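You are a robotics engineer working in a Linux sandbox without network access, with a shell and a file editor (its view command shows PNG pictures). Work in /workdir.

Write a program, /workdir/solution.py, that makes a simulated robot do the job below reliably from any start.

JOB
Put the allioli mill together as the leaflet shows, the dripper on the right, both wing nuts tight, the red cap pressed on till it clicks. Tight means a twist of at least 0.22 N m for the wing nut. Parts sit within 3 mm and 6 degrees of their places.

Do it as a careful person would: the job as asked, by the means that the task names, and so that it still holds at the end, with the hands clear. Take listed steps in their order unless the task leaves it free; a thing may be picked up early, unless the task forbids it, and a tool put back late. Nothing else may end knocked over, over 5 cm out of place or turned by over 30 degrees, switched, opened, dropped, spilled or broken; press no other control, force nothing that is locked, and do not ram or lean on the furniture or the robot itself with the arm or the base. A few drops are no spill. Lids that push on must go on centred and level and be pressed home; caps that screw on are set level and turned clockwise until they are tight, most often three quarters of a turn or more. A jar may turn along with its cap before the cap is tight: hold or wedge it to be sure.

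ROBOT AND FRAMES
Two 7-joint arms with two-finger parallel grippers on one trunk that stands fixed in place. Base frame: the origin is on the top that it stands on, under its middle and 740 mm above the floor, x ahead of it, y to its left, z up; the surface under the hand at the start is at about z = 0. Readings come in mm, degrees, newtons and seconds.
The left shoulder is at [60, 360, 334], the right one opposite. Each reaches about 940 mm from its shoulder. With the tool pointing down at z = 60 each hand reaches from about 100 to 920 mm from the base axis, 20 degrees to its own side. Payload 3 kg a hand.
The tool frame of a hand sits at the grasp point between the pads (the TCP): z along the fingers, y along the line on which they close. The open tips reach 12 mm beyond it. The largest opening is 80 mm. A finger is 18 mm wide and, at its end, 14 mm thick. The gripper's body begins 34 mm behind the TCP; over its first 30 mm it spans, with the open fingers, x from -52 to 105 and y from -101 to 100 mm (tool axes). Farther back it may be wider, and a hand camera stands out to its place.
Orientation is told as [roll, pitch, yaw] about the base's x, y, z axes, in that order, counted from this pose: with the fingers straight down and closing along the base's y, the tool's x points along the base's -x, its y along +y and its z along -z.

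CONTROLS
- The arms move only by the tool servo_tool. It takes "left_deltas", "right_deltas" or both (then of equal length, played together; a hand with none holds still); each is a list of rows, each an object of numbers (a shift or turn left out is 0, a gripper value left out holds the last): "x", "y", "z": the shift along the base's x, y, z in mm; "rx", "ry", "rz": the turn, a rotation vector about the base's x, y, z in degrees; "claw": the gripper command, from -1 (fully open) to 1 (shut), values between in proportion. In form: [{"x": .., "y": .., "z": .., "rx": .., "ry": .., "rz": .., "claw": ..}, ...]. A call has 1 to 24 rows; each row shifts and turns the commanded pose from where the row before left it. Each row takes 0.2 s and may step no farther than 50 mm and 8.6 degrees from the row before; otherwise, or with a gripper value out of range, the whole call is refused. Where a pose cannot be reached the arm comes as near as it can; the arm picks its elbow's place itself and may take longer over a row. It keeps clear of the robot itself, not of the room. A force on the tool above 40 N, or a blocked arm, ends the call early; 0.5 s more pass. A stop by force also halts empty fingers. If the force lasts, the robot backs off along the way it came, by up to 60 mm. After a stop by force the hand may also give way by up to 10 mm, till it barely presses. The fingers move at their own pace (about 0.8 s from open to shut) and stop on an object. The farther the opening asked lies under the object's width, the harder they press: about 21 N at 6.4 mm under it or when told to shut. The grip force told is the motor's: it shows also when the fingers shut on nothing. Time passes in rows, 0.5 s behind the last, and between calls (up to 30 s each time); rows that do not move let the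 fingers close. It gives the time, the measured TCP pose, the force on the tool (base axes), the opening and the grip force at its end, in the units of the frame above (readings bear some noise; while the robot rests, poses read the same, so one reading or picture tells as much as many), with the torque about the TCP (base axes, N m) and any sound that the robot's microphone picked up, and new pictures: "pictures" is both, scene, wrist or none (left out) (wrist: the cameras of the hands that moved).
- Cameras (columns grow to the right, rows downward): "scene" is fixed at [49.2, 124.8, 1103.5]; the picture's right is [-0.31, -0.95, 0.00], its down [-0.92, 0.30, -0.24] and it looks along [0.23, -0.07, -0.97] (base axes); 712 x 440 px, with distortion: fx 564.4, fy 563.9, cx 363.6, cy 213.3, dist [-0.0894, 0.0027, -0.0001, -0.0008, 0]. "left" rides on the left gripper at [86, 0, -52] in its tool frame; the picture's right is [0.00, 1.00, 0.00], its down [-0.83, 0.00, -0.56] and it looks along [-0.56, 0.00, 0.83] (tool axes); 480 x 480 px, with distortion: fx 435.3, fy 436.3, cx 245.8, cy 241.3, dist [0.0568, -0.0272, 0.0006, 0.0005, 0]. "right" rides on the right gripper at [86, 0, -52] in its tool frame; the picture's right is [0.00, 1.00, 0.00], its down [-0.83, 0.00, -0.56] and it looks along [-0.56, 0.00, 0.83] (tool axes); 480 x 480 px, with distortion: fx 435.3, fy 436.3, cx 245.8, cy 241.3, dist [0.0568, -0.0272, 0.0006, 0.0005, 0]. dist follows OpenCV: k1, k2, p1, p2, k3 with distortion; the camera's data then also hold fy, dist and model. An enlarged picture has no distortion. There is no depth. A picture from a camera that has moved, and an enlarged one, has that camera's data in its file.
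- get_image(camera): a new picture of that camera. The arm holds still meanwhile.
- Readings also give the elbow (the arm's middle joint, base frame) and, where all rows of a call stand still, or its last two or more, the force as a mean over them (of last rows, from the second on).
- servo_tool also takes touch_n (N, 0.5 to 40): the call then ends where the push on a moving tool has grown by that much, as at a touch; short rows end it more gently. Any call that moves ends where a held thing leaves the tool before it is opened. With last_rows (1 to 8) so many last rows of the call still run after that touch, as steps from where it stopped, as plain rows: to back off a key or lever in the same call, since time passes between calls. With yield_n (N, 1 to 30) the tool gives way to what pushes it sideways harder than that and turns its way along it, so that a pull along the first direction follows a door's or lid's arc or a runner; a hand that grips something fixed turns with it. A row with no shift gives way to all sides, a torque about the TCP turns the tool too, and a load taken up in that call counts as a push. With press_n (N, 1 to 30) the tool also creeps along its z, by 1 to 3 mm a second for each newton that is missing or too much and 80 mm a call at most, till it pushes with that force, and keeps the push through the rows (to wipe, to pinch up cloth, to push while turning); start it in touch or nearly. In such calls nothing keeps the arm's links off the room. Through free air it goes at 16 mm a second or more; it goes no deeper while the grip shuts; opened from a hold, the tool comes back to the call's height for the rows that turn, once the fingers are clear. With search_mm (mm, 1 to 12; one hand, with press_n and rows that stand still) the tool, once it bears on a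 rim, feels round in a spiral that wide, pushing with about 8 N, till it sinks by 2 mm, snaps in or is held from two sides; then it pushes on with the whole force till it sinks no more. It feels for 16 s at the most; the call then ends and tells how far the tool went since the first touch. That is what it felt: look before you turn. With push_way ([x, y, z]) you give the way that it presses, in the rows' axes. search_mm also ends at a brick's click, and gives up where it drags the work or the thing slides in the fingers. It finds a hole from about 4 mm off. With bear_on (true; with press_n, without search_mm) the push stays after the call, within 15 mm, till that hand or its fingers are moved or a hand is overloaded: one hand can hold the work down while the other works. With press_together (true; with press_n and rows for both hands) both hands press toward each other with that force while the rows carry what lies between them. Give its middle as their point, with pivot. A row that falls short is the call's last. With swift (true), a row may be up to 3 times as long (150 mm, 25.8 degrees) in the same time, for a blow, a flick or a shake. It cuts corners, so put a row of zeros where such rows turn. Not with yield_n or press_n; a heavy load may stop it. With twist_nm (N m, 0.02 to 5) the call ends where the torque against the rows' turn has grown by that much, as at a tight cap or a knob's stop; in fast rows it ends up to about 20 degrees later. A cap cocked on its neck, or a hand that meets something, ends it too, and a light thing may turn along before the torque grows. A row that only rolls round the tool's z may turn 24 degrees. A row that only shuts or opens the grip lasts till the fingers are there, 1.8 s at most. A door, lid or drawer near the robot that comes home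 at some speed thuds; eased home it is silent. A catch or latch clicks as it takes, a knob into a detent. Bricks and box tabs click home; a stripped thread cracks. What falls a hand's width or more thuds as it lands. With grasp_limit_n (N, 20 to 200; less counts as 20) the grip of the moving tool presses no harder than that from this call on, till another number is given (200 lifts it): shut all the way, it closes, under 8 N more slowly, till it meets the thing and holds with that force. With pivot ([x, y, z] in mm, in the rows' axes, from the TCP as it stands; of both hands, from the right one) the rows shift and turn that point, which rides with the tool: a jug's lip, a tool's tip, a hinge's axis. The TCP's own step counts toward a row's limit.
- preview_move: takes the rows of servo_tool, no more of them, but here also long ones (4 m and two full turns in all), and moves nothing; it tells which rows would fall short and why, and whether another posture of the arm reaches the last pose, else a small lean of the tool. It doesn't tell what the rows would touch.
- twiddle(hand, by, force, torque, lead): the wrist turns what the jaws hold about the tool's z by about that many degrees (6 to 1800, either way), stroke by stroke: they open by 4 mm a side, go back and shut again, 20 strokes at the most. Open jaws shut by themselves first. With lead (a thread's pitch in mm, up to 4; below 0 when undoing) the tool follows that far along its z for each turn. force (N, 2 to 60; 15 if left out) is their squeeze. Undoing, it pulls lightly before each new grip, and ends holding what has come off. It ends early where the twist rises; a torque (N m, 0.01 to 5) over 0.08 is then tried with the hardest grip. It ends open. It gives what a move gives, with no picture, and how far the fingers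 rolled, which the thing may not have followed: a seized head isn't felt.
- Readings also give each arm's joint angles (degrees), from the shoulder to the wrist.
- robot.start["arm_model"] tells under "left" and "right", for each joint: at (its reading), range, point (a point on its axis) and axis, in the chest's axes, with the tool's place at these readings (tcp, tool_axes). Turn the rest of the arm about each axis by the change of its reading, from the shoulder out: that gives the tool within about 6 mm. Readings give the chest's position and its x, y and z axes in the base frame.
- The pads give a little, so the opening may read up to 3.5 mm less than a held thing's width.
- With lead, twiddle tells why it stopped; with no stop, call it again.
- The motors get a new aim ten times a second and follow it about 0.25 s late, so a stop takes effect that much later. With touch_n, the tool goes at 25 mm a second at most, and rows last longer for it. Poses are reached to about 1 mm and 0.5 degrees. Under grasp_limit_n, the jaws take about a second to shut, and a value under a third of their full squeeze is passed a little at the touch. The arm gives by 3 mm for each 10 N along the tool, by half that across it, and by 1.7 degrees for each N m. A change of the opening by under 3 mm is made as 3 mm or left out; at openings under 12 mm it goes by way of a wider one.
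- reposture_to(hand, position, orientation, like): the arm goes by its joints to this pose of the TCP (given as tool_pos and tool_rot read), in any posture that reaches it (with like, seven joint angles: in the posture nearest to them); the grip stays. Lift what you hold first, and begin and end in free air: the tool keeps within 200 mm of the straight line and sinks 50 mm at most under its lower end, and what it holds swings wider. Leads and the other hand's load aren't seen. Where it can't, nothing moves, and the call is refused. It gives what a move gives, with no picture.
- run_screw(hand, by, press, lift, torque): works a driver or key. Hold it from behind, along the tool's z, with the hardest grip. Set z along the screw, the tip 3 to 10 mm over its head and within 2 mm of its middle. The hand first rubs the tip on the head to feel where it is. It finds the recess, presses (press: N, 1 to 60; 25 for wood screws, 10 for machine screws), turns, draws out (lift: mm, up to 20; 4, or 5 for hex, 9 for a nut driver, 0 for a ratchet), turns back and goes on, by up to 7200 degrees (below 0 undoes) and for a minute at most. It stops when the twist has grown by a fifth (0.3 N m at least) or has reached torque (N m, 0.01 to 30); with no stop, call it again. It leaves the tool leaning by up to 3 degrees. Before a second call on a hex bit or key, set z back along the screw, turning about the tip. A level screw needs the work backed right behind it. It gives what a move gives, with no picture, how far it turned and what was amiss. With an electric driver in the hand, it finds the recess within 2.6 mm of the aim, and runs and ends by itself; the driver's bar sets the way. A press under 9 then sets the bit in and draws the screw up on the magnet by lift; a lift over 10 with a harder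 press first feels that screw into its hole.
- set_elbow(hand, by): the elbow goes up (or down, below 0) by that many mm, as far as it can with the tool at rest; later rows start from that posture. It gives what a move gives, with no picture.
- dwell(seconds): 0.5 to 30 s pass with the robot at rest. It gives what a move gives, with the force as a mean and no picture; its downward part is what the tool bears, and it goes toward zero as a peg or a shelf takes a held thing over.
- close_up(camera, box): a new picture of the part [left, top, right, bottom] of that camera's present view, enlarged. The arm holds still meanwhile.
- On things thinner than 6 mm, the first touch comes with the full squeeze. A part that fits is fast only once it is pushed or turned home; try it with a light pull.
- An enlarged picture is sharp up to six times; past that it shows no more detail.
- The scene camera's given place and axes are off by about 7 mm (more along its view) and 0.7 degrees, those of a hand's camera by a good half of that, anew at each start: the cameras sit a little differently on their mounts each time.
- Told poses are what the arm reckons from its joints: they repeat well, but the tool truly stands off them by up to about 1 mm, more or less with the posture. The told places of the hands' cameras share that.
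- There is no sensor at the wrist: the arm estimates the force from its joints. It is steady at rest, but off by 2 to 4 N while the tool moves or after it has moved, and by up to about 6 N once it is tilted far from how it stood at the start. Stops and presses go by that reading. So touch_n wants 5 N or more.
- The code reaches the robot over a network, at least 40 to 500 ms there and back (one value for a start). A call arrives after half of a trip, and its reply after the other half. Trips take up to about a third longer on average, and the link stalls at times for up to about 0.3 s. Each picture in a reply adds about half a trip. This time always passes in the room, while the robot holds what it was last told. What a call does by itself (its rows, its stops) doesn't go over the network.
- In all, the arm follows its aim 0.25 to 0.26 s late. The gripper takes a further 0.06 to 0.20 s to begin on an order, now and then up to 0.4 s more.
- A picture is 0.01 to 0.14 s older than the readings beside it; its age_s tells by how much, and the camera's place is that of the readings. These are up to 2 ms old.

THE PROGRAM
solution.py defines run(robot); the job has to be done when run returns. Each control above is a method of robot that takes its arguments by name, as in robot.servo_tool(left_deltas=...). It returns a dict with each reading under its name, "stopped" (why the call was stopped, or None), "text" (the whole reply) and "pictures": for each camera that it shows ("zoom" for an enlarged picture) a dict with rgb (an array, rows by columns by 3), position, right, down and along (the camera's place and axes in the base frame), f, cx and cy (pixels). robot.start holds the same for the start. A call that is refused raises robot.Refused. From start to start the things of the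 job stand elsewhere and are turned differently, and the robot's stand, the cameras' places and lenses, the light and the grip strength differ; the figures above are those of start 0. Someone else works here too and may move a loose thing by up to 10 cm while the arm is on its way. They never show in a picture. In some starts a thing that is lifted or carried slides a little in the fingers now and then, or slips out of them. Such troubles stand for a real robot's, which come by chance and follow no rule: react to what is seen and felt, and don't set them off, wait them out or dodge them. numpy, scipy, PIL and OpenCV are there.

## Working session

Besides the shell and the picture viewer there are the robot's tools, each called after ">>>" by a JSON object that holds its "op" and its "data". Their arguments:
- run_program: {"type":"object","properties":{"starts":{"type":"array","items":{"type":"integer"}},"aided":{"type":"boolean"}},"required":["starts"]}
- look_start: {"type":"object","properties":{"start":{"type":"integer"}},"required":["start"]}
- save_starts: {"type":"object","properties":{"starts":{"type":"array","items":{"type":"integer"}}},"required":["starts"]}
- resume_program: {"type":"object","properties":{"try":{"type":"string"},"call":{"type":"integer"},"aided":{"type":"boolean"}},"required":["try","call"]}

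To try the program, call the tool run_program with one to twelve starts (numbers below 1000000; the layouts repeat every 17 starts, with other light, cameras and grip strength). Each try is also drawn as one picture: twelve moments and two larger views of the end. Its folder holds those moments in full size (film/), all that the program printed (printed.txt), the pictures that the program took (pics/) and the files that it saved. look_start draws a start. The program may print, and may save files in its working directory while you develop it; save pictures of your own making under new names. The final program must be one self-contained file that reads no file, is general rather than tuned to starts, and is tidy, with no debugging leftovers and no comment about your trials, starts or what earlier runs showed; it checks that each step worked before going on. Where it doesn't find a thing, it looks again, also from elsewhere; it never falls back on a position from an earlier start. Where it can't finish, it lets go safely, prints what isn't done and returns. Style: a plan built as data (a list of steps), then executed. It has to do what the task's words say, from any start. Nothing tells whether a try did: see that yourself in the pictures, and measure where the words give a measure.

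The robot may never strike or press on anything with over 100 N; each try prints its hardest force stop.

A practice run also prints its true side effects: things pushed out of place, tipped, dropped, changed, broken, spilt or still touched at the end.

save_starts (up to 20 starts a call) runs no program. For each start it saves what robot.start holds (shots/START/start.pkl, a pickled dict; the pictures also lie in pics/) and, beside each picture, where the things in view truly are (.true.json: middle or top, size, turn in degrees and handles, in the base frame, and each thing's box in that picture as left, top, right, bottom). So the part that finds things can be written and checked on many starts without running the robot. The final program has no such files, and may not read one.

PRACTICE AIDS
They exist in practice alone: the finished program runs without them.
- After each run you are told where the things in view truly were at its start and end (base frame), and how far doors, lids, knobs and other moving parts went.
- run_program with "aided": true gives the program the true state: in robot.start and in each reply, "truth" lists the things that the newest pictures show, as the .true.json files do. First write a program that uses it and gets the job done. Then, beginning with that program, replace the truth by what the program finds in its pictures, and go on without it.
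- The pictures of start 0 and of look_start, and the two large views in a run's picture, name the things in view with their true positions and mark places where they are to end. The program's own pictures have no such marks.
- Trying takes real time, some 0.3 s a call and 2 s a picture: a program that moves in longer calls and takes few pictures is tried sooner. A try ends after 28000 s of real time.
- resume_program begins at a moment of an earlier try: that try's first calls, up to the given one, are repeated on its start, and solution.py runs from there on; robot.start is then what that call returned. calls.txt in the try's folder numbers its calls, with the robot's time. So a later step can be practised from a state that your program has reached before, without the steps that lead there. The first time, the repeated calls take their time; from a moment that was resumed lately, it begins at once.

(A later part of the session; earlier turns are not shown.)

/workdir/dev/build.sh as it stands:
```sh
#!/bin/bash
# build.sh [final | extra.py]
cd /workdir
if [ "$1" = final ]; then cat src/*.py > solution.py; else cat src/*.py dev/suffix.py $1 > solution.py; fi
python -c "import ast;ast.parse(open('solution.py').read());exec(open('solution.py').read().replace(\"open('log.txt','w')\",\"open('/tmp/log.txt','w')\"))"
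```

>>> {"op": "run_program", "data": {"starts": [204,206,207,213]}}

```text
start 204: the program ran to its end; ended at 1044 s after 643 calls; force stops 0; side effects: none; picture: runs/055_start204/film.png
truly, at the start (base frame, mm): small yellow mortar middle [292.0, 303.0, 31.0], turned -114.0 degrees; splash ring middle [233.0, 464.0, 13.0], turned -101.0 degrees; mill bridge middle [431.0, 369.0, 21.0], turned -94.0 degrees; amber oil dripper middle [392.0, -64.0, 47.0], turned -89.0 degrees; dripper lid middle [287.0, -132.0, 12.0], turned -102.0 degrees; beater middle [393.0, -149.0, 97.0], turned -89.0 degrees; green crank middle [190.0, -218.0, 20.0], turned -143.0 degrees; wing nut middle [262.0, -73.0, 11.0], turned -87.0 degrees; wing nut middle [201.0, -9.0, 11.0], turned -55.0 degrees; red hub cap middle [277.0, -184.0, 9.0], turned -87.0 degrees; beater holder middle [393.0, -109.0, 49.0], turned -89.0 degrees; allioli mill leaflet middle [588.0, 101.0, 133.0], turned -92.0 degrees; bridge rest middle [431.0, 369.0, 7.0], turned -94.0 degrees
truly, at the end (base frame, mm): small yellow mortar middle [300.0, 100.0, 49.0], turned -162.0 degrees; splash ring middle [300.0, 100.0, 86.0], turned 44.0 degrees; mill bridge middle [300.0, 100.0, 113.0], turned -90.0 degrees; amber oil dripper middle [300.0, 65.0, 129.0], turned -89.0 degrees; dripper lid middle [300.0, 65.0, 164.0], turned -57.0 degrees; beater middle [301.0, 100.0, 119.0], turned -89.0 degrees; green crank middle [301.0, 124.0, 200.0], turned -89.0 degrees; wing nut middle [300.0, 185.0, 131.0], turned 122.0 degrees; wing nut middle [300.0, 15.0, 131.0], turned 3.0 degrees; red hub cap middle [301.0, 100.0, 200.0], turned -26.0 degrees
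mortar: TEST refusal
splash ring: TEST refusal
bridge: TEST refusal
left wing nut: TEST refusal
right wing nut: TEST refusal
beater: TEST refusal
dripper: TEST refusal
dripper lid: TEST refusal
crank: TEST refusal
red cap: TEST refusal
The mill is put together.

start 206: the program ran to its end; ended at 1361 s after 809 calls; force stops 0; side effects: none; picture: runs/055_start206/film.png
truly, at the start (base frame, mm): small yellow mortar middle [203.0, 205.0, 31.0], turned -86.0 degrees; splash ring middle [277.0, 366.0, 13.0], turned -86.0 degrees; mill bridge middle [423.0, 317.0, 21.0], turned -93.0 degrees; amber oil dripper middle [417.0, -235.0, 47.0], turned -87.0 degrees; dripper lid middle [306.0, -265.0, 12.0], turned -96.0 degrees; beater middle [422.0, -320.0, 97.0], turned -87.0 degrees; green crank middle [242.0, -388.0, 20.0], turned -106.0 degrees; wing nut middle [252.0, -227.0, 11.0], turned -80.0 degrees; wing nut middle [202.0, -157.0, 11.0], turned -77.0 degrees; red hub cap middle [188.0, -327.0, 9.0], turned -84.0 degrees; allioli mill leaflet middle [590.0, 20.0, 133.0], turned -88.0 degrees; beater holder middle [419.0, -280.0, 49.0], turned -87.0 degrees; bridge rest middle [423.0, 317.0, 7.0], turned -93.0 degrees
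truly, at the end (base frame, mm): small yellow mortar middle [300.0, 0.0, 49.0], turned 163.0 degrees; splash ring middle [301.0, 0.0, 86.0], turned 156.0 degrees; mill bridge middle [300.0, -1.0, 113.0], turned -90.0 degrees; amber oil dripper middle [300.0, -37.0, 129.0], turned -56.0 degrees; dripper lid middle [301.0, -37.0, 164.0], turned 94.0 degrees; beater middle [300.0, -2.0, 119.0], turned -91.0 degrees; green crank middle [301.0, 23.0, 200.0], turned -91.0 degrees; wing nut middle [300.0, 85.0, 131.0], turned 91.0 degrees; wing nut middle [300.0, -85.0, 131.0], turned 157.0 degrees; red hub cap middle [300.0, -2.0, 200.0], turned -166.0 degrees
mortar: TEST refusal
mortar: the left hand was stopped: stopped in row 9 (left hand): the held thing left the tool; the commanded pose is now the measu
splash ring: TEST refusal
bridge: TEST refusal
left wing nut: TEST refusal
right wing nut: TEST refusal
beater: TEST refusal
dripper: TEST refusal
dripper lid: TEST refusal
crank: TEST refusal
red cap: TEST refusal
The mill is put together.

start 207: the program ran to its end; ended at 1263 s after 689 calls; force stops 0; side effects: none; picture: runs/055_start207/film.png
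truly, at the start (base frame, mm): small yellow mortar middle [227.0, 226.0, 31.0], turned -80.0 degrees; splash ring middle [223.0, 378.0, 13.0], turned -79.0 degrees; mill bridge middle [438.0, 266.0, 21.0], turned -87.0 degrees; amber oil dripper middle [474.0, -254.0, 47.0], turned -101.0 degrees; dripper lid middle [308.0, -289.0, 12.0], turned -97.0 degrees; beater middle [459.0, -338.0, 97.0], turned -101.0 degrees; green crank middle [359.0, -401.0, 20.0], turned -93.0 degrees; wing nut middle [210.0, -148.0, 11.0], turned -139.0 degrees; wing nut middle [451.0, -100.0, 11.0], turned -48.0 degrees; red hub cap middle [292.0, -187.0, 9.0], turned -71.0 degrees; allioli mill leaflet middle [602.0, 84.0, 133.0], turned -89.0 degrees; beater holder middle [466.0, -298.0, 49.0], turned -101.0 degrees; bridge rest middle [438.0, 266.0, 7.0], turned -87.0 degrees
truly, at the end (base frame, mm): small yellow mortar middle [300.0, 0.0, 49.0], turned -155.0 degrees; splash ring middle [301.0, 0.0, 86.0], turned 164.0 degrees; mill bridge middle [299.0, 0.0, 113.0], turned -90.0 degrees; amber oil dripper middle [300.0, -36.0, 129.0], turned -71.0 degrees; dripper lid middle [300.0, -35.0, 164.0], turned -51.0 degrees; beater middle [300.0, 0.0, 119.0], turned -90.0 degrees; green crank middle [301.0, 24.0, 200.0], turned -91.0 degrees; wing nut middle [300.0, -85.0, 131.0], turned -41.0 degrees; wing nut middle [300.0, 85.0, 131.0], turned 167.0 degrees; red hub cap middle [300.0, 0.0, 200.0], turned -26.0 degrees
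mortar: TEST refusal
splash ring: TEST refusal
bridge: TEST refusal
left wing nut: TEST refusal
left wing nut: the wing nut is not where it was
right wing nut: TEST refusal
beater: TEST refusal
dripper: TEST refusal
dripper lid: TEST refusal
crank: TEST refusal
red cap: TEST refusal
The mill is put together.

start 213: the program ran to its end; ended at 1343 s after 753 calls; force stops 0; side effects: none; picture: runs/055_start213/film.png
truly, at the start (base frame, mm): small yellow mortar middle [312.0, 212.0, 31.0], turned -85.0 degrees; splash ring middle [354.0, 362.0, 13.0], turned -112.0 degrees; mill bridge middle [515.0, 275.0, 21.0], turned -57.0 degrees; amber oil dripper middle [402.0, -227.0, 47.0], turned -88.0 degrees; dripper lid middle [314.0, -263.0, 12.0], turned -92.0 degrees; beater middle [405.0, -311.0, 97.0], turned -88.0 degrees; green crank middle [315.0, -346.0, 20.0], turned -138.0 degrees; wing nut middle [189.0, -125.0, 11.0], turned -78.0 degrees; wing nut middle [237.0, -180.0, 11.0], turned -76.0 degrees; red hub cap middle [242.0, -340.0, 9.0], turned -80.0 degrees; allioli mill leaflet middle [585.0, -91.0, 133.0], turned -82.0 degrees; beater holder middle [404.0, -271.0, 49.0], turned -88.0 degrees; bridge rest middle [515.0, 275.0, 7.0], turned -57.0 degrees
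truly, at the end (base frame, mm): small yellow mortar middle [300.0, 0.0, 49.0], turned -115.0 degrees; splash ring middle [300.0, 0.0, 86.0], turned -170.0 degrees; mill bridge middle [300.0, -1.0, 113.0], turned -90.0 degrees; amber oil dripper middle [300.0, -36.0, 129.0], turned -58.0 degrees; dripper lid middle [301.0, -35.0, 164.0], turned -94.0 degrees; beater middle [300.0, -1.0, 119.0], turned -90.0 degrees; green crank middle [300.0, 24.0, 200.0], turned -90.0 degrees; wing nut middle [300.0, -85.0, 131.0], turned 172.0 degrees; wing nut middle [300.0, 85.0, 131.0], turned 166.0 degrees; red hub cap middle [300.0, -1.0, 200.0], turned -171.0 degrees
mortar: TEST refusal
splash ring: TEST refusal
bridge: TEST refusal
left wing nut: the wing nut is not where it was
left wing nut: TEST refusal
right wing nut: TEST refusal
beater: TEST refusal
dripper: TEST refusal
dripper lid: TEST refusal
crank: TEST refusal
red cap: TEST refusal
The mill is put together.
```

```bash
cd /workdir; dev/build.sh; rm -rf /tmp/src_056; cp -r src /tmp/src_056; df -h /workdir | tail -1
```

```text
/dev/vda        252G   11G   71G  14% /
```

>>> {"op": "run_program", "data": {"starts": [262,263,264,265,266,267,268,269,270,271,272,273]}}

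```text
start 262: the program ran to its end; ended at 862 s after 399 calls; force stops 0; side effects: none; picture: runs/056_start262/film.png
truly, at the start (base frame, mm): small yellow mortar middle [241.0, 198.0, 31.0], turned -106.0 degrees; splash ring middle [312.0, 388.0, 13.0], turned -112.0 degrees; mill bridge middle [434.0, 250.0, 21.0], turned -89.0 degrees; amber oil dripper middle [453.0, -183.0, 47.0], turned -101.0 degrees; dripper lid middle [328.0, -157.0, 12.0], turned -73.0 degrees; beater middle [438.0, -266.0, 97.0], turned -101.0 degrees; green crank middle [391.0, -395.0, 20.0], turned -93.0 degrees; wing nut middle [145.0, -67.0, 11.0], turned -100.0 degrees; wing nut middle [357.0, -220.0, 11.0], turned -81.0 degrees; red hub cap middle [362.0, -271.0, 9.0], turned -127.0 degrees; allioli mill leaflet middle [613.0, -35.0, 133.0], turned -90.0 degrees; beater holder middle [445.0, -227.0, 49.0], turned -101.0 degrees; bridge rest middle [434.0, 250.0, 7.0], turned -89.0 degrees
truly, at the end (base frame, mm): small yellow mortar middle [300.0, 0.0, 49.0], turned -125.0 degrees; splash ring middle [300.0, 0.0, 86.0], turned -80.0 degrees; mill bridge middle [300.0, 0.0, 113.0], turned -90.0 degrees; amber oil dripper middle [301.0, -35.0, 129.0], turned -76.0 degrees; dripper lid middle [301.0, -34.0, 164.0], turned -59.0 degrees; beater middle [301.0, 0.0, 119.0], turned -90.0 degrees; green crank middle [301.0, 24.0, 200.0], turned -90.0 degrees; wing nut middle [300.0, -85.0, 131.0], turned 104.0 degrees; wing nut middle [300.0, 85.0, 131.0], turned -138.0 degrees; red hub cap middle [301.0, 0.0, 200.0], turned 103.0 degrees
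The mill is put together.

start 263: the program ran to its end; ended at 796 s after 461 calls; force stops 0; side effects: none; picture: runs/056_start263/film.png
truly, at the start (base frame, mm): small yellow mortar middle [320.0, 205.0, 31.0], turned -103.0 degrees; splash ring middle [245.0, 347.0, 13.0], turned -91.0 degrees; mill bridge middle [435.0, 234.0, 21.0], turned -91.0 degrees; amber oil dripper middle [417.0, -241.0, 47.0], turned -95.0 degrees; dripper lid middle [330.0, -176.0, 12.0], turned -108.0 degrees; beater middle [410.0, -325.0, 97.0], turned -95.0 degrees; green crank middle [280.0, -377.0, 20.0], turned -99.0 degrees; wing nut middle [255.0, -190.0, 11.0], turned -77.0 degrees; wing nut middle [421.0, -157.0, 11.0], turned -54.0 degrees; red hub cap middle [284.0, -267.0, 9.0], turned -109.0 degrees; beater holder middle [413.0, -285.0, 49.0], turned -95.0 degrees; allioli mill leaflet middle [612.0, 41.0, 133.0], turned -94.0 degrees; bridge rest middle [435.0, 234.0, 7.0], turned -91.0 degrees
truly, at the end (base frame, mm): small yellow mortar middle [300.0, 0.0, 49.0], turned -118.0 degrees; splash ring middle [300.0, 1.0, 86.0], turned -136.0 degrees; mill bridge middle [299.0, 0.0, 113.0], turned -90.0 degrees; amber oil dripper middle [300.0, -35.0, 129.0], turned -65.0 degrees; dripper lid middle [300.0, -35.0, 164.0], turned -94.0 degrees; beater middle [300.0, 0.0, 119.0], turned -90.0 degrees; green crank middle [300.0, 24.0, 200.0], turned -90.0 degrees; wing nut middle [300.0, -85.0, 131.0], turned -45.0 degrees; wing nut middle [300.0, 85.0, 131.0], turned 140.0 degrees; red hub cap middle [300.0, 0.0, 200.0], turned -93.0 degrees
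The mill is put together.

start 264: the program ran to its end; ended at 493 s after 303 calls; force stops 10, the hardest at 54 N; side effects: none; picture: runs/056_start264/film.png
truly, at the start (base frame, mm): small yellow mortar middle [312.0, 212.0, 31.0], turned -85.0 degrees; splash ring middle [353.0, 362.0, 13.0], turned -112.0 degrees; mill bridge middle [515.0, 276.0, 21.0], turned -57.0 degrees; amber oil dripper middle [402.0, -226.0, 47.0], turned -88.0 degrees; dripper lid middle [314.0, -263.0, 12.0], turned -92.0 degrees; beater middle [405.0, -311.0, 97.0], turned -88.0 degrees; green crank middle [315.0, -346.0, 20.0], turned -138.0 degrees; wing nut middle [189.0, -125.0, 11.0], turned -78.0 degrees; wing nut middle [237.0, -179.0, 11.0], turned -76.0 degrees; red hub cap middle [242.0, -339.0, 9.0], turned -80.0 degrees; beater holder middle [404.0, -271.0, 49.0], turned -88.0 degrees; allioli mill leaflet middle [585.0, -91.0, 133.0], turned -82.0 degrees; bridge rest middle [515.0, 276.0, 7.0], turned -57.0 degrees
truly, at the end (base frame, mm): small yellow mortar middle [300.0, 0.0, 49.0], turned -101.0 degrees; splash ring middle [300.0, -1.0, 86.0], turned -126.0 degrees; mill bridge middle [300.0, 0.0, 113.0], turned -90.0 degrees; amber oil dripper middle [422.0, -307.0, 47.0], turned -69.0 degrees; dripper lid middle [314.0, -263.0, 12.0], turned -92.0 degrees; beater middle [453.0, -387.0, 97.0], turned -67.0 degrees; green crank middle [315.0, -346.0, 20.0], turned -138.0 degrees; wing nut middle [189.0, -123.0, 11.0], turned -113.0 degrees; wing nut middle [300.0, 85.0, 131.0], turned 142.0 degrees; red hub cap middle [242.0, -339.0, 9.0], turned -80.0 degrees
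right wing nut: the right hand was stopped: stopped in row 18 (right hand): the force on the tool passed its limit at 54 N (the re
right wing nut: the right hand was stopped: stopped in row 4 (right hand): the force on the tool passed its limit at 40 N (the rea
right wing nut: the right hand was stopped: stopped in row 4 (right hand): the force on the tool passed its limit at 40 N (the rea
right wing nut: the right hand was stopped: stopped in row 4 (right hand): the force on the tool passed its limit at 40 N (the rea
right wing nut: the right hand was stopped: stopped in row 4 (right hand): the force on the tool passed its limit at 40 N (the rea
right wing nut: the right hand was stopped: stopped in row 4 (right hand): the force on the tool passed its limit at 40 N (the rea
right wing nut: the right hand was stopped: stopped in row 4 (right hand): the force on the tool passed its limit at 40 N (the rea
right wing nut: the right hand was stopped: stopped in row 4 (right hand): the force on the tool passed its limit at 40 N (the rea
right wing nut: the right hand was stopped: stopped in row 4 (right hand): the force on the tool passed its limit at 40 N (the rea
right wing nut: the right hand was stopped: stopped in row 4 (right hand): the force on the tool passed its limit at 40 N (the rea
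gave up at the step "right wing nut"
Not done: right wing nut, right nut tight, beater, dripper, dripper lid, crank, red cap, crank to the left

start 265: the program ran to its end; ended at 1016 s after 483 calls; force stops 0; side effects: none; picture: runs/056_start265/film.png
truly, at the start (base frame, mm): small yellow mortar middle [241.0, 202.0, 31.0], turned -93.0 degrees; splash ring middle [381.0, 306.0, 13.0], turned -86.0 degrees; mill bridge middle [502.0, 280.0, 21.0], turned -81.0 degrees; amber oil dripper middle [411.0, -278.0, 47.0], turned -95.0 degrees; dripper lid middle [211.0, -174.0, 12.0], turned -89.0 degrees; beater middle [403.0, -363.0, 97.0], turned -95.0 degrees; green crank middle [195.0, -255.0, 20.0], turned -125.0 degrees; wing nut middle [139.0, -119.0, 11.0], turned -116.0 degrees; wing nut middle [287.0, -205.0, 11.0], turned -95.0 degrees; red hub cap middle [339.0, -193.0, 9.0], turned -127.0 degrees; beater holder middle [407.0, -323.0, 49.0], turned -95.0 degrees; bridge rest middle [502.0, 280.0, 7.0], turned -81.0 degrees; allioli mill leaflet middle [590.0, -54.0, 133.0], turned -88.0 degrees
truly, at the end (base frame, mm): small yellow mortar middle [300.0, 0.0, 49.0], turned -105.0 degrees; splash ring middle [300.0, 0.0, 86.0], turned -114.0 degrees; mill bridge middle [300.0, -1.0, 113.0], turned -90.0 degrees; amber oil dripper middle [300.0, -36.0, 129.0], turned -66.0 degrees; dripper lid middle [300.0, -36.0, 164.0], turned -98.0 degrees; beater middle [300.0, -1.0, 119.0], turned -90.0 degrees; green crank middle [301.0, 23.0, 200.0], turned -90.0 degrees; wing nut middle [300.0, -85.0, 131.0], turned 115.0 degrees; wing nut middle [300.0, 85.0, 131.0], turned -76.0 degrees; red hub cap middle [300.0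, -1.0, 200.0], turned -112.0 degrees
splash ring: the left hand was stopped: stopped in row 10 (left hand): the held thing left the tool; the commanded pose is now the
The mill is put together.

start 266: the program ran to its end; ended at 1152 s after 585 calls; force stops 0; side effects: none; picture: runs/056_start266/film.png
truly, at the start (base frame, mm): small yellow mortar middle [298.0, 315.0, 31.0], turned -102.0 degrees; splash ring middle [211.0, 457.0, 13.0], turned -76.0 degrees; mill bridge middle [423.0, 352.0, 21.0], turned -84.0 degrees; amber oil dripper middle [411.0, -117.0, 47.0], turned -61.0 degrees; dripper lid middle [324.0, -187.0, 12.0], turned -104.0 degrees; beater middle [453.0, -192.0, 97.0], turned -61.0 degrees; green crank middle [185.0, -200.0, 20.0], turned -98.0 degrees; wing nut middle [140.0, 35.0, 11.0], turned -122.0 degrees; wing nut middle [254.0, -82.0, 11.0], turned -70.0 degrees; red hub cap middle [265.0, -167.0, 9.0], turned -121.0 degrees; allioli mill leaflet middle [599.0, 171.0, 133.0], turned -84.0 degrees; beater holder middle [433.0, -157.0, 49.0], turned -61.0 degrees; bridge rest middle [423.0, 352.0, 7.0], turned -84.0 degrees
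truly, at the end (base frame, mm): small yellow mortar middle [300.0, 100.0, 49.0], turned -147.0 degrees; splash ring middle [300.0, 100.0, 86.0], turned -167.0 degrees; mill bridge middle [300.0, 101.0, 113.0], turned -90.0 degrees; amber oil dripper middle [301.0, 66.0, 129.0], turned -61.0 degrees; dripper lid middle [301.0, 66.0, 164.0], turned -60.0 degrees; beater middle [300.0, 102.0, 119.0], turned -91.0 degrees; green crank middle [301.0, 126.0, 200.0], turned -91.0 degrees; wing nut middle [300.0, 15.0, 131.0], turned 149.0 degrees; wing nut middle [300.0, 185.0, 131.0], turned 156.0 degrees; red hub cap middle [300.0, 102.0, 200.0], turned -92.0 degrees
crank: the right hand was stopped: stopped in row 10 (right hand): the held thing left the tool; the commanded pose is now the mea
crank: the right hand was stopped: stopped in row 8 (right hand): the held thing left the tool; the commanded pose is now the meas
crank: the crank is not where it was
The mill is put together.

start 267: the program ran to its end; ended at 903 s after 480 calls; force stops 0; side effects: none; picture: runs/056_start267/film.png
truly, at the start (base frame, mm): small yellow mortar middle [302.0, 191.0, 31.0], turned -81.0 degrees; splash ring middle [265.0, 369.0, 13.0], turned -84.0 degrees; mill bridge middle [427.0, 306.0, 21.0], turned -97.0 degrees; amber oil dripper middle [422.0, -126.0, 47.0], turned -108.0 degrees; dripper lid middle [303.0, -293.0, 12.0], turned -111.0 degrees; beater middle [395.0, -207.0, 97.0], turned -108.0 degrees; green crank middle [420.0, -392.0, 20.0], turned -130.0 degrees; wing nut middle [249.0, -205.0, 11.0], turned -107.0 degrees; wing nut middle [291.0, -174.0, 11.0], turned -86.0 degrees; red hub cap middle [144.0, -192.0, 9.0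], turned -56.0 degrees; allioli mill leaflet middle [607.0, 83.0, 133.0], turned -91.0 degrees; bridge rest middle [427.0, 306.0, 7.0], turned -97.0 degrees; beater holder middle [407.0, -169.0, 49.0], turned -108.0 degrees
truly, at the end (base frame, mm): small yellow mortar middle [301.0, 0.0, 49.0], turned -96.0 degrees; splash ring middle [301.0, 0.0, 86.0], turned -159.0 degrees; mill bridge middle [300.0, 0.0, 113.0], turned -90.0 degrees; amber oil dripper middle [301.0, -35.0, 129.0], turned -123.0 degrees; dripper lid middle [301.0, -34.0, 164.0], turned -141.0 degrees; beater middle [300.0, 0.0, 119.0], turned -89.0 degrees; green crank middle [300.0, 24.0, 200.0], turned -90.0 degrees; wing nut middle [300.0, 85.0, 131.0], turned -81.0 degrees; wing nut middle [300.0, -85.0, 131.0], turned 152.0 degrees; red hub cap middle [300.0, 0.0, 200.0], turned -40.0 degrees
The mill is put together.

start 268: the program ran to its end; ended at 946 s after 480 calls; force stops 0; side effects: none; picture: runs/056_start268/film.png
truly, at the start (base frame, mm): small yellow mortar middle [325.0, 192.0, 31.0], turned -84.0 degrees; splash ring middle [268.0, 387.0, 13.0], turned -85.0 degrees; mill bridge middle [484.0, 281.0, 21.0], turned -86.0 degrees; amber oil dripper middle [419.0, -185.0, 47.0], turned -93.0 degrees; dripper lid middle [285.0, -211.0, 12.0], turned -74.0 degrees; beater middle [415.0, -270.0, 97.0], turned -93.0 degrees; green crank middle [197.0, -285.0, 20.0], turned -111.0 degrees; wing nut middle [149.0, -50.0, 11.0], turned -125.0 degrees; wing nut middle [432.0, -108.0, 11.0], turned -51.0 degrees; red hub cap middle [364.0, -357.0, 9.0], turned -99.0 degrees; allioli mill leaflet middle [573.0, -47.0, 133.0], turned -90.0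 degrees; bridge rest middle [484.0, 281.0, 7.0], turned -86.0 degrees; beater holder middle [417.0, -230.0, 49.0], turned -93.0 degrees
truly, at the end (base frame, mm): small yellow mortar middle [300.0, 0.0, 49.0], turned -100.0 degrees; splash ring middle [300.0, -1.0, 86.0], turned -161.0 degrees; mill bridge middle [300.0, 1.0, 113.0], turned -90.0 degrees; amber oil dripper middle [300.0, -35.0, 129.0], turned -47.0 degrees; dripper lid middle [300.0, -34.0, 164.0], turned -44.0 degrees; beater middle [300.0, 1.0, 119.0], turned -90.0 degrees; green crank middle [301.0, 25.0, 200.0], turned -91.0 degrees; wing nut middle [300.0, 85.0, 131.0], turned 103.0 degrees; wing nut middle [300.0, -85.0, 131.0], turned 159.0 degrees; red hub cap middle [300.0, 1.0, 200.0], turned -54.0 degrees
The mill is put together.

start 269: the program ran to its end; ended at 867 s after 495 calls; force stops 0; side effects: none; picture: runs/056_start269/film.png
truly, at the start (base frame, mm): small yellow mortar middle [239.0, 215.0, 31.0], turned -60.0 degrees; splash ring middle [270.0, 377.0, 13.0], turned -113.0 degrees; mill bridge middle [429.0, 276.0, 21.0], turned -98.0 degrees; amber oil dripper middle [499.0, -230.0, 47.0], turned -91.0 degrees; dripper lid middle [325.0, -261.0, 12.0], turned -121.0 degrees; beater middle [498.0, -315.0, 97.0], turned -91.0 degrees; green crank middle [267.0, -397.0, 20.0], turned -118.0 degrees; wing nut middle [228.0, -162.0, 11.0], turned -107.0 degrees; wing nut middle [427.0, -159.0, 11.0], turned -48.0 degrees; red hub cap middle [382.0, -216.0, 9.0], turned -102.0 degrees; allioli mill leaflet middle [588.0, 60.0, 133.0], turned -89.0 degrees; beater holder middle [499.0, -275.0, 49.0], turned -91.0 degrees; bridge rest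 middle [429.0, 276.0, 7.0], turned -98.0 degrees
truly, at the end (base frame, mm): small yellow mortar middle [299.0, 1.0, 49.0], turned 47.0 degrees; splash ring middle [300.0, 1.0, 86.0], turned 170.0 degrees; mill bridge middle [300.0, 0.0, 113.0], turned -90.0 degrees; amber oil dripper middle [301.0, -36.0, 129.0], turned -61.0 degrees; dripper lid middle [301.0, -35.0, 164.0], turned -31.0 degrees; beater middle [301.0, 0.0, 119.0], turned -90.0 degrees; green crank middle [301.0, 24.0, 200.0], turned -90.0 degrees; wing nut middle [300.0, -85.0, 131.0], turned -79.0 degrees; wing nut middle [300.0, 85.0, 131.0], turned -63.0 degrees; red hub cap middle [301.0, 0.0, 200.0], turned -62.0 degrees
dripper lid: the right hand was stopped: stopped in row 7 (right hand): the held thing left the tool; the commanded pose is now th
crank: the right hand was stopped: stopped in row 10 (right hand): the held thing left the tool; the commanded pose is now the mea
The mill is put together.

start 270: the program ran to its end; ended at 2932 s after 658 calls; force stops 0; side effects: none; picture: runs/056_start270/film.png
truly, at the start (base frame, mm): small yellow mortar middle [310.0, 227.0, 31.0], turned -79.0 degrees; splash ring middle [329.0, 385.0, 13.0], turned -78.0 degrees; mill bridge middle [532.0, 235.0, 21.0], turned -101.0 degrees; amber oil dripper middle [418.0, -242.0, 47.0], turned -98.0 degrees; dripper lid middle [255.0, -192.0, 12.0], turned -56.0 degrees; beater middle [406.0, -326.0, 97.0], turned -98.0 degrees; green crank middle [221.0, -398.0, 20.0], turned -89.0 degrees; wing nut middle [418.0, -66.0, 11.0], turned -100.0 degrees; red hub cap middle [336.0, -243.0, 9.0], turned -79.0 degrees; allioli mill leaflet middle [605.0, -108.0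, 133.0], turned -95.0 degrees; beater holder middle [412.0, -286.0, 49.0], turned -98.0 degrees; bridge rest middle [532.0, 235.0, 7.0], turned -101.0 degrees
truly, at the end (base frame, mm): small yellow mortar middle [300.0, 0.0, 49.0], turned -95.0 degrees; splash ring middle [300.0, 0.0, 86.0], turned -139.0 degrees; mill bridge middle [300.0, -1.0, 113.0], turned -90.0 degrees; amber oil dripper middle [301.0, -37.0, 129.0], turned -69.0 degrees; dripper lid middle [301.0, -36.0, 164.0], turned 8.0 degrees; beater middle [300.0, -1.0, 119.0], turned -89.0 degrees; green crank middle [299.0, 23.0, 200.0], turned -90.0 degrees; wing nut middle [300.0, -85.0, 131.0], turned -43.0 degrees; wing nut middle [300.0, 85.0, 131.0], turned 53.0 degrees; red hub cap middle [300.0, -1.0, 200.0], turned 144.0 degrees
right wing nut: the left hand was stopped: stopped in row 18 (left hand): the held thing left the tool; the commanded pose is now 
right wing nut: the wing nut is not where it was
right wing nut: the wing nut is not where it was
right wing nut: the wing nut is not where it was
right wing nut: the wing nut is not where it was
right wing nut: the wing nut is not where it was
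dripper lid: the left hand was stopped: stopped in row 8 (left hand): the held thing left the tool; the commanded pose is now the 
The mill is put together.

start 271: the program ran to its end; ended at 792 s after 451 calls; force stops 0; side effects: none; picture: runs/056_start271/film.png
truly, at the start (base frame, mm): small yellow mortar middle [203.0, 169.0, 31.0], turned -79.0 degrees; splash ring middle [292.0, 330.0, 13.0], turned -74.0 degrees; mill bridge middle [441.0, 206.0, 21.0], turned -96.0 degrees; amber oil dripper middle [462.0, -164.0, 47.0], turned -113.0 degrees; dripper lid middle [335.0, -295.0, 12.0], turned -58.0 degrees; beater middle [429.0, -243.0, 97.0], turned -113.0 degrees; green crank middle [414.0, -384.0, 20.0], turned -91.0 degrees; wing nut middle [236.0, -179.0, 11.0], turned -67.0 degrees; wing nut middle [338.0, -175.0, 11.0], turned -60.0 degrees; red hub cap middle [285.0, -202.0, 9.0], turned -68.0 degrees; allioli mill leaflet middle [626.0, 51.0, 133.0], turned -89.0 degrees; beater holder middle [444.0, -206.0, 49.0], turned -113.0 degrees; bridge rest middle [441.0, 206.0, 7.0], turned -96.0 degrees
truly, at the end (base frame, mm): small yellow mortar middle [300.0, 0.0, 49.0], turned -154.0 degrees; splash ring middle [300.0, 0.0, 86.0], turned -120.0 degrees; mill bridge middle [300.0, 0.0, 113.0], turned -90.0 degrees; amber oil dripper middle [301.0, -35.0, 129.0], turned -99.0 degrees; dripper lid middle [301.0, -35.0, 164.0], turned 12.0 degrees; beater middle [300.0, 0.0, 119.0], turned -90.0 degrees; green crank middle [300.0, 24.0, 200.0], turned -90.0 degrees; wing nut middle [300.0, -85.0, 131.0], turned -26.0 degrees; wing nut middle [300.0, 85.0, 131.0], turned -2.0 degrees; red hub cap middle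 [300.0, 0.0, 200.0], turned -57.0 degrees
The mill is put together.

start 272: the program ran to its end; ended at 723 s after 427 calls; force stops 0; side effects: none; picture: runs/056_start272/film.png
truly, at the start (base frame, mm): small yellow mortar middle [292.0, 303.0, 31.0], turned -114.0 degrees; splash ring middle [233.0, 464.0, 13.0], turned -101.0 degrees; mill bridge middle [431.0, 369.0, 21.0], turned -94.0 degrees; amber oil dripper middle [392.0, -64.0, 47.0], turned -89.0 degrees; dripper lid middle [287.0, -132.0, 12.0], turned -102.0 degrees; beater middle [393.0, -149.0, 97.0], turned -89.0 degrees; green crank middle [190.0, -218.0, 20.0], turned -143.0 degrees; wing nut middle [262.0, -73.0, 11.0], turned -87.0 degrees; wing nut middle [201.0, -9.0, 11.0], turned -55.0 degrees; red hub cap middle [277.0, -184.0, 9.0], turned -87.0 degrees; bridge rest middle [431.0, 369.0, 7.0], turned -94.0 degrees; allioli mill leaflet middle [588.0, 101.0, 133.0], turned -92.0 degrees; beater holder middle [393.0, -109.0, 49.0], turned -89.0 degrees
truly, at the end (base frame, mm): small yellow mortar middle [300.0, 100.0, 49.0], turned -143.0 degrees; splash ring middle [301.0, 100.0, 86.0], turned 167.0 degrees; mill bridge middle [299.0, 101.0, 113.0], turned -90.0 degrees; amber oil dripper middle [300.0, 66.0, 129.0], turned -89.0 degrees; dripper lid middle [300.0, 66.0, 164.0], turned -42.0 degrees; beater middle [299.0, 101.0, 119.0], turned -92.0 degrees; green crank middle [300.0, 125.0, 200.0], turned -92.0 degrees; wing nut middle [300.0, 185.0, 131.0], turned 166.0 degrees; wing nut middle [300.0, 15.0, 131.0], turned -130.0 degrees; red hub cap middle [299.0, 101.0, 200.0], turned -59.0 degrees
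The mill is put together.

start 273: the program ran to its end; ended at 963 s after 487 calls; force stops 0; side effects: none; picture: runs/056_start273/film.png
truly, at the start (base frame, mm): small yellow mortar middle [189.0, 196.0, 31.0], turned -85.0 degrees; splash ring middle [424.0, 368.0, 13.0], turned -77.0 degrees; mill bridge middle [375.0, 192.0, 21.0], turned -56.0 degrees; amber oil dripper middle [452.0, -174.0, 47.0], turned -118.0 degrees; dripper lid middle [320.0, -280.0, 12.0], turned -88.0 degrees; beater middle [413.0, -249.0, 97.0], turned -118.0 degrees; green crank middle [335.0, -400.0, 20.0], turned -98.0 degrees; wing nut middle [237.0, -196.0, 11.0], turned -94.0 degrees; wing nut middle [185.0, -104.0, 11.0], turned -44.0 degrees; red hub cap middle [225.0, -324.0, 9.0], turned -76.0 degrees; allioli mill leaflet middle [625.0, 46.0, 133.0], turned -90.0 degrees; beater holder middle [431.0, -214.0, 49.0], turned -118.0 degrees; bridge rest middle [375.0, 192.0, 7.0], turned -56.0 degrees
truly, at the end (base frame, mm): small yellow mortar middle [300.0, 0.0, 49.0], turned -85.0 degrees; splash ring middle [299.0, 0.0, 86.0], turned -123.0 degrees; mill bridge middle [300.0, 0.0, 113.0], turned -90.0 degrees; amber oil dripper middle [300.0, -35.0, 129.0], turned -103.0 degrees; dripper lid middle [301.0, -35.0, 164.0], turned 4.0 degrees; beater middle [301.0, 1.0, 119.0], turned -91.0 degrees; green crank middle [301.0, 25.0, 200.0], turned -91.0 degrees; wing nut middle [300.0, 85.0, 131.0], turned -54.0 degrees; wing nut middle [300.0, -85.0, 131.0], turned 140.0 degrees; red hub cap middle [301.0, 1.0, 200.0], turned -61.0 degrees
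The mill is put together.
```

```bash
cd /workdir; sed -n '/>> left wing nut$/,$p' runs/056_start264*/log.txt | grep -v "twist_nm\|servo r 1[0-9] .*137\.\|preview" | cut -c1-200 | awk 'NR<=200' | grep -n "" | sed -n '1,22p;50,110p'
```

```text
1:[148   206] >> left wing nut
2:[150   211]     servo l 16  [339.2, 509.0, 450.3] [0.1, 34.0, 0.1] F [-0.3, 0.2, 0.2] Mz 0.12 op 69.9 [14, -26, -27, 122, -17, 115, -10]  
3:[152   213]     servo r 8  [377.5, -299.3, 410.1] [-0.1, 34.0, 0.1] F [0.2, 1.2, -0.6] Mz -0.06 op 80.1   
4:[153   214]     servo r 1  [377.4, -299.3, 410.1] [0.0, 34.0, 0.1] F [0.2, 1.0, -0.6] Mz -0.05 op 80.1   
5:[154   214]   fit f037 DRIPPER p [400.2, -225.5, 16.0] yaw 0.0 tilt 0.0 d [-0.3, 0.0, 0.0] [0.0, 0.0, 0.0] sup 0.89
6:[154   214]   fit f038 LID p [312.0, -262.4, 0.0] yaw 0.0 tilt 0.0 d [0.0, -0.0, 0.0] [0.0, 0.0, 0.0] sup 0.91
7:[154   214]   fit f039 CRANK p [295.0, -361.6, 0.0] yaw -138.0 tilt 0.0 d [-0.2, 0.6, 0.0] [0.0, 0.0, 0.6] sup 0.84
8:[154   214]   fit f040 NUT p [234.8, -179.1, 0.0] yaw 104.2 tilt 0.0 d [-1.3, -0.3, 0.0] [0.0, 0.0, 1.8] sup 0.84
9:[154   214]   fit f041 NUT p [186.7, -125.1, 0.0] yaw 103.3 tilt 0.0 d [-1.7, 0.0, 0.0] [0.0, 0.0, 3.6] sup 0.87
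10:[154   214]   fit f042 CAP p [240.0, -339.4, 0.0] yaw 0.0 tilt 0.0 d [-0.1, -0.7, 0.0] [0.0, 0.0, 0.0] sup 0.63
11:[156   217]     servo r 8  [339.8, -510.2, 450.4] [0.1, 34.0, 0.1] F [-0.3, 2.4, -0.4] Mz 0.08 op 80.1   
12:[158   218]     servo l 1  [339.6, 509.4, 450.2] [0.2, 34.0, 0.2] F [0.4, 0.3, 0.2] Mz 0.16 op 30.8   
13:[159   224]     servo l 22  [235.1, -179.6, 73.2] [0.1, 0.0, -75.9] F [-0.9, 0.7, 0.0] Mz 0.11 op 30.8 [59, 28, 12, 123, -12, 30, 4]  
14:[159   224]  approach ('wing nut', 'left', None, 'pinch', 0, 180, 17, [0.0, 0.0], 'yaw', -76, 'lean', 0, 'open', np.float64(31.0), 'room 20.0 strain 0.36') 6.1s
15:[160   224]   fit f043 NUT p [235.4, -178.8, 0.0] yaw 103.3 tilt 0.0 d [0.2, -0.7, 0.0] [0.0, 0.0, -0.9] sup 0.87
16:[160   224]   fit f044 NUT p [235.4, -178.8, 0.0] yaw 155.7 tilt 0.0 d [-0.5, -0.5, 0.0] [0.0, 0.0, -8.5] sup 0.49
17:[160   224]   fit f045 NUT p [235.4, -178.8, 0.0] yaw 39.1 tilt 0.0 d [0.7, -0.2, 0.0] [0.0, 0.0, -5.1] sup 0.48
18:[161   225]     servo l 4 {'touch_n': 8.0} [235.6, -179.2, 53.8] [0.1, 0.1, -76.9] F [-0.6, 0.5, -0.5] Mz 0.1 op 30.8   
19:[162   228]     servo l 8 {'touch_n': 8.0} [235.8, -178.7, 13.5] [0.1, 0.1, -76.9] F [-1.4, 0.5, 0.8] Mz 0.05 op 30.8   
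20:[163   228]   fit f046 NUT p [235.7, -179.0, 0.0] yaw 104.0 tilt 0.0 d [-0.2, -0.3, 0.0] [0.0, 0.0, 0.7] sup 0.88
21:[164   228]     servo l 1  [235.8, -179.6, 13.6] [0.1, 0.1, -75.9] F [-0.8, 1.5, 0.8] Mz -0.04 op 30.8   
22:[165   229]     servo l 1  [235.9, -180.0, 14.3] [0.1, 0.1, -75.9] F [0.0, 1.3, -0.9] Mz -0.07 op 30.8   
50:[188   263]   fit f057 NUT p [357.5, 176.6, 0.0] yaw 43.9 tilt 0.0 d [-0.2, 0.0, 0.0] [0.0, 0.0, 5.3] sup 0.47
51:[189   265]     servo r 5 {'touch_n': 8.0} [357.5, 176.6, 53.9] [0.0, 0.0, 98.8] F [0.9, 0.1, 0.7] Mz 0.0 op 30.6   
52:[190   267]     servo r 8 {'touch_n': 8.0} [356.9, 176.9, 13.6] [0.0, 0.0, 98.3] F [0.7, 0.3, 0.6] Mz 0.16 op 30.6   
53:[191   267]   fit f058 NUT p [357.9, 176.4, 0.0] yaw 98.4 tilt 0.0 d [-0.3, -0.3, 0.0] [0.0, 0.0, -0.0] sup 0.83
54:[192   268]     servo r 1  [358.3, 176.3, 13.9] [0.0, 0.0, 98.3] F [0.3, 0.4, 0.5] Mz 0.08 op 30.6   
55:[193   270]     servo r 1  [358.2, 176.3, 13.7] [0.0, 0.0, 98.3] F [0.4, 0.3, 0.8] Mz 0.06 op 16.3   
56:[194   271]     servo r 3  [358.0, 177.0, 26.4] [0.0, 0.0, 98.3] F [0.5, 1.4, -2.1] Mz -0.1 op 16.3   
57:[196   276]     servo r 20  [297.7, 85.4, 159.4] [0.1, 0.0, 0.3] F [0.0, 1.5, -0.5] Mz 0.03 op 16.3 [42, 9, 20, 136, -5, 35, 65]  
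58:[198   276]   fit f059 NUT p [297.3, 86.6, 144.7] yaw 0.1 tilt 0.2 d [-0.5, 1.2, -1.0] [-0.2, -0.1, -0.3] sup 0.76
59:[198   276]   fit f060 NUT p [297.1, 86.6, 144.7] yaw 61.7 tilt 0.2 d [-0.7, 1.2, -1.0] [0.0, 0.2, 1.2] sup 0.64
60:[198   276]   fit f061 NUT p [297.2, 86.7, 144.7] yaw -61.4 tilt 0.3 d [-0.7, 1.2, -1.0] [0.1, 0.1, -1.8] sup 0.67
61:[198   276]   fit f062 NUT p [297.8, 86.5, 144.3] yaw 0.1 tilt 0.2 d [-0.0, 1.1, -1.4] [-0.1, -0.2, -0.4] sup 0.84
62:[198   276]   fit f063 NUT p [297.3, 86.6, 144.6] yaw 0.2 tilt 0.2 d [-0.5, 0.1, 0.4] [-0.2, 0.1, 0.1] sup 0.77
63:[198   276]   fit f064 BASE p [298.6, 0.9, -0.0] yaw -89.9 tilt 0.0 d [-0.3, 0.2, 0.0] [0.0, 0.0, 0.0] sup 0.72
64:[199   278]     servo r 2  [298.9, 85.1, 149.9] [0.0, 0.0, 0.2] F [0.4, 1.2, 0.3] Mz -0.11 op 16.3   
65:[200   280]     servo r 6 {'touch_n': 6.0} [299.7, 84.9, 139.8] [0.5, 0.2, 0.2] F [1.3, 0.4, -0.2] Mz 0.13 op 16.3  STOP stopped in row 6 (right hand): touch
66:[201   281]     servo r 1  [298.7, 84.5, 139.8] [0.5, 0.2, 0.2] F [0.8, 1.1, -0.6] Mz 0.04 op 31.5   
67:[202   282]     servo r 3  [299.0, 85.0, 155.4] [0.6, 0.2, 0.2] F [0.5, 0.6, -1.7] Mz -0.14 op 31.5   
68:[203   283]     servo r 2  [298.8, 84.0, 199.5] [0.5, 0.2, 0.2] F [0.6, 0.7, -0.5] Mz -0.11 op 31.5   
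69:[204   283]   fit f065 NUT p [298.8, 85.8, 125.8] yaw 0.5 tilt 1.3 d [0.4, -0.1, -0.2] [1.2, 0.5, 0.4] sup 0.83
70:[204   283]   fit f066 NUT p [299.2, 85.6, 125.5] yaw 54.1 tilt 0.8 d [0.1, -0.9, -0.5] [-0.6, -0.6, -5.9] sup 0.46
71:[204   283]   fit f067 NUT p [299.2, 85.6, 125.5] yaw -59.0 tilt 0.8 d [0.7, 0.6, -0.5] [0.8, 0.0, 0.9] sup 0.45
72:[204   283]  measure ('CHECK', 'wing nut', [0.4, -0.1, -0.2], 1.3, 90.3) 1.3s
73:[204   283] >> left nut tight
74:[205   283]   fit f068 NUT p [299.0, 85.8, 125.5] yaw -0.2 tilt 0.4 d [0.7, -0.1, -0.5] [0.4, 0.1, -0.3] sup 0.90
75:[205   283]   fit f069 NUT p [299.3, 85.7, 125.4] yaw 56.3 tilt 0.9 d [0.2, -0.9, -0.5] [-0.8, -0.5, -3.7] sup 0.47
76:[205   283]   fit f070 NUT p [299.2, 85.7, 125.5] yaw -55.5 tilt 0.9 d [0.6, 0.7, -0.5] [0.8, -0.3, 4.5] sup 0.51
77:[205   283]  measure ('CHECK', 'wing nut', [0.7, -0.1, -0.5], 0.4, 89.6) 1.6s
78:[206   290]     servo r 24  [299.8, 86.7, 167.6] [-0.2, 0.0, -179.8] F [-0.8, 1.4, -0.5] Mz 0.01 op 52.4 [28, 10, 34, 136, -9, 36, -112]  
79:[207   292]     servo r 7 {'touch_n': 8.0} [298.5, 86.5, 137.5] [-0.2, 0.0, -179.8] F [1.0, 1.5, 0.0] Mz 0.14 op 52.4   
80:[208   292]     servo r 2  [298.5, 86.5, 137.6] [-0.2, 0.0, 179.7] F [1.1, 1.4, 0.2] Mz 0.11 op 52.4   
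81:[212   308]     servo r 11  [297.9, 86.4, 136.7] [0.1, 0.2, -142.8] F [0.1, 0.2, 0.4] Mz 0.13 op 52.0 [25, 15, 36, 136, -16, 33, -144]  
82:[218   332]     servo r 11  [298.2, 86.3, 136.9] [-0.1, 0.0, -142.9] F [0.4, 1.4, -0.3] Mz -0.01 op 52.0 [25, 14, 35, 136, -15, 33, -144]  
83:[234   394]     servo r 1  [298.4, 86.0, 137.0] [0.0, -0.2, 98.0] F [0.2, 4.0, -0.7] Mz 0.76 op 21.6   
84:[235   396]     servo r 3  [299.1, 85.4, 136.9] [0.0, -0.2, 107.0] F [0.3, 1.0, -0.7] Mz 0.08 op 51.7   
85:[236   398]     servo r 5  [298.4, 85.1, 196.7] [0.0, -0.2, 106.9] F [0.1, 0.4, -0.4] Mz -0.14 op 51.7   
86:[237   398]   fit f071 NUT p [298.8, 85.9, 120.0] yaw 142.1 tilt 0.7 d [-0.4, -0.3, 0.0] [-0.6, -0.4, 4.1] sup 0.92
87:[237   398]   fit f072 NUT p [298.8, 86.1, 120.0] yaw -167.8 tilt 1.3 d [-0.5, 0.0, -0.0] [-1.2, 0.5, -5.8] sup 0.49
88:[237   398]   fit f073 NUT p [298.8, 85.9, 120.2] yaw 70.2 tilt 1.2 d [0.0, -0.4, 0.2] [0.8, -0.9, -7.8] sup 0.45
89:[237   398]  measure ('CHECK', 'wing nut', [0.5, -0.0, 0.0], 0.7, -128.0) 1.2s
90:[237   398] >> right wing nut
91:[239   402]     servo r 18  [378.5, -299.9, 410.2] [0.0, 34.1, -0.4] F [0.3, 2.1, -0.8] Mz 0.0 op 51.7 [8, -19, 0, 126, 5, 107, 8]  
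92:[240   403]     servo r 1  [378.5, -299.9, 410.2] [0.0, 34.1, -0.4] F [0.2, 2.0, -0.6] Mz 0.0 op 79.6   
93:[241   403]   fit f074 DRIPPER p [400.4, -225.6, 16.0] yaw 0.0 tilt 0.0 d [-0.0, 0.1, 0.0] [0.0, 0.0, 0.0] sup 0.89
94:[241   403]   fit f075 LID p [312.0, -262.3, 0.0] yaw 0.0 tilt 0.0 d [-0.1, 0.3, 0.0] [0.0, 0.0, 0.0] sup 0.90
95:[241   403]   fit f076 CRANK p [295.2, -361.6, 0.0] yaw -137.8 tilt 0.0 d [0.6, -0.4, 0.0] [0.0, 0.0, -0.6] sup 0.81
96:[241   403]   fit f077 NUT p [187.0, -124.9, 0.0] yaw 103.3 tilt 0.0 d [0.2, -0.1, 0.0] [0.0, 0.0, 0.9] sup 0.83
97:[241   403]   fit f078 CAP p [240.1, -339.4, 0.0] yaw 0.0 tilt 0.0 d [-0.0, -0.2, 0.0] [0.0, 0.0, 0.0] sup 0.61
98:[243   407]     servo r 8  [339.4, -510.5, 450.3] [0.0, 34.1, -0.4] F [0.8, 1.9, -1.1] Mz 0.18 op 79.6   
99:[245   409]     servo r 1  [339.5, -510.3, 450.2] [-0.6, 33.9, -0.7] F [0.9, 2.0, -0.6] Mz 0.14 op 47.6   
100:[246   412]     servo r 15  [197.7, -114.6, 74.4] [-0.1, 15.0, 44.9] F [1.0, 0.7, 0.2] Mz -0.06 op 47.6 [37, -1, 24, 167, 9, 28, 7]  
101:[246   412]  approach ('wing nut', 'right', None, 'pinch', 3, 45, 37, [0.0, 0.0], 'yaw', 45, 'lean', 15, 'open', np.float64(47.4), 'room 13.2 strain 0.66') 7.3s
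102:[247   412]   fit f079 NUT p [188.1, -124.2, 0.0] yaw 101.9 tilt 0.0 d [0.4, -1.2, 0.0] [0.0, 0.0, -1.3] sup 0.91
103:[247   412]   fit f080 NUT p [188.1, -124.1, 0.0] yaw 173.4 tilt 0.0 d [-0.9, -1.0, 0.0] [0.0, 0.0, 10.1] sup 0.49
104:[247   412]   fit f081 NUT p [188.1, -124.1, 0.0] yaw 45.6 tilt 0.0 d [1.4, -0.2, 0.0] [0.0, 0.0, 2.3] sup 0.46
105:[248   414]     servo r 4 {'touch_n': 8.0} [195.9, -117.3, 54.8] [0.0, 14.9, 44.8] F [0.6, 0.5, -0.6] Mz 0.13 op 47.6   
106:[249   416]     servo r 8 {'touch_n': 8.0} [188.5, -124.6, 16.3] [0.0, 14.9, 44.9] F [1.0, 1.6, -0.2] Mz 0.11 op 47.6   
107:[250   416]   fit f082 NUT p [187.8, -124.5, 0.0] yaw 102.3 tilt 0.0 d [-0.3, 0.4, 0.0] [0.0, 0.0, 0.3] sup 0.83
108:[251   417]     servo r 1  [188.6, -124.6, 16.4] [0.0, 14.9, 44.8] F [0.9, 1.5, -0.2] Mz 0.11 op 47.6   
109:[252   418]     servo r 1  [188.6, -124.6, 16.4] [0.0, 14.9, 44.8] F [1.1, 1.4, -0.2] Mz 0.12 op 47.6   
110:[253   419]     servo r 1  [187.5, -125.2, 16.2] [0.0, 14.9, 45.3] F [1.0, 1.8, -0.2] Mz 0.02 op 47.6   
```

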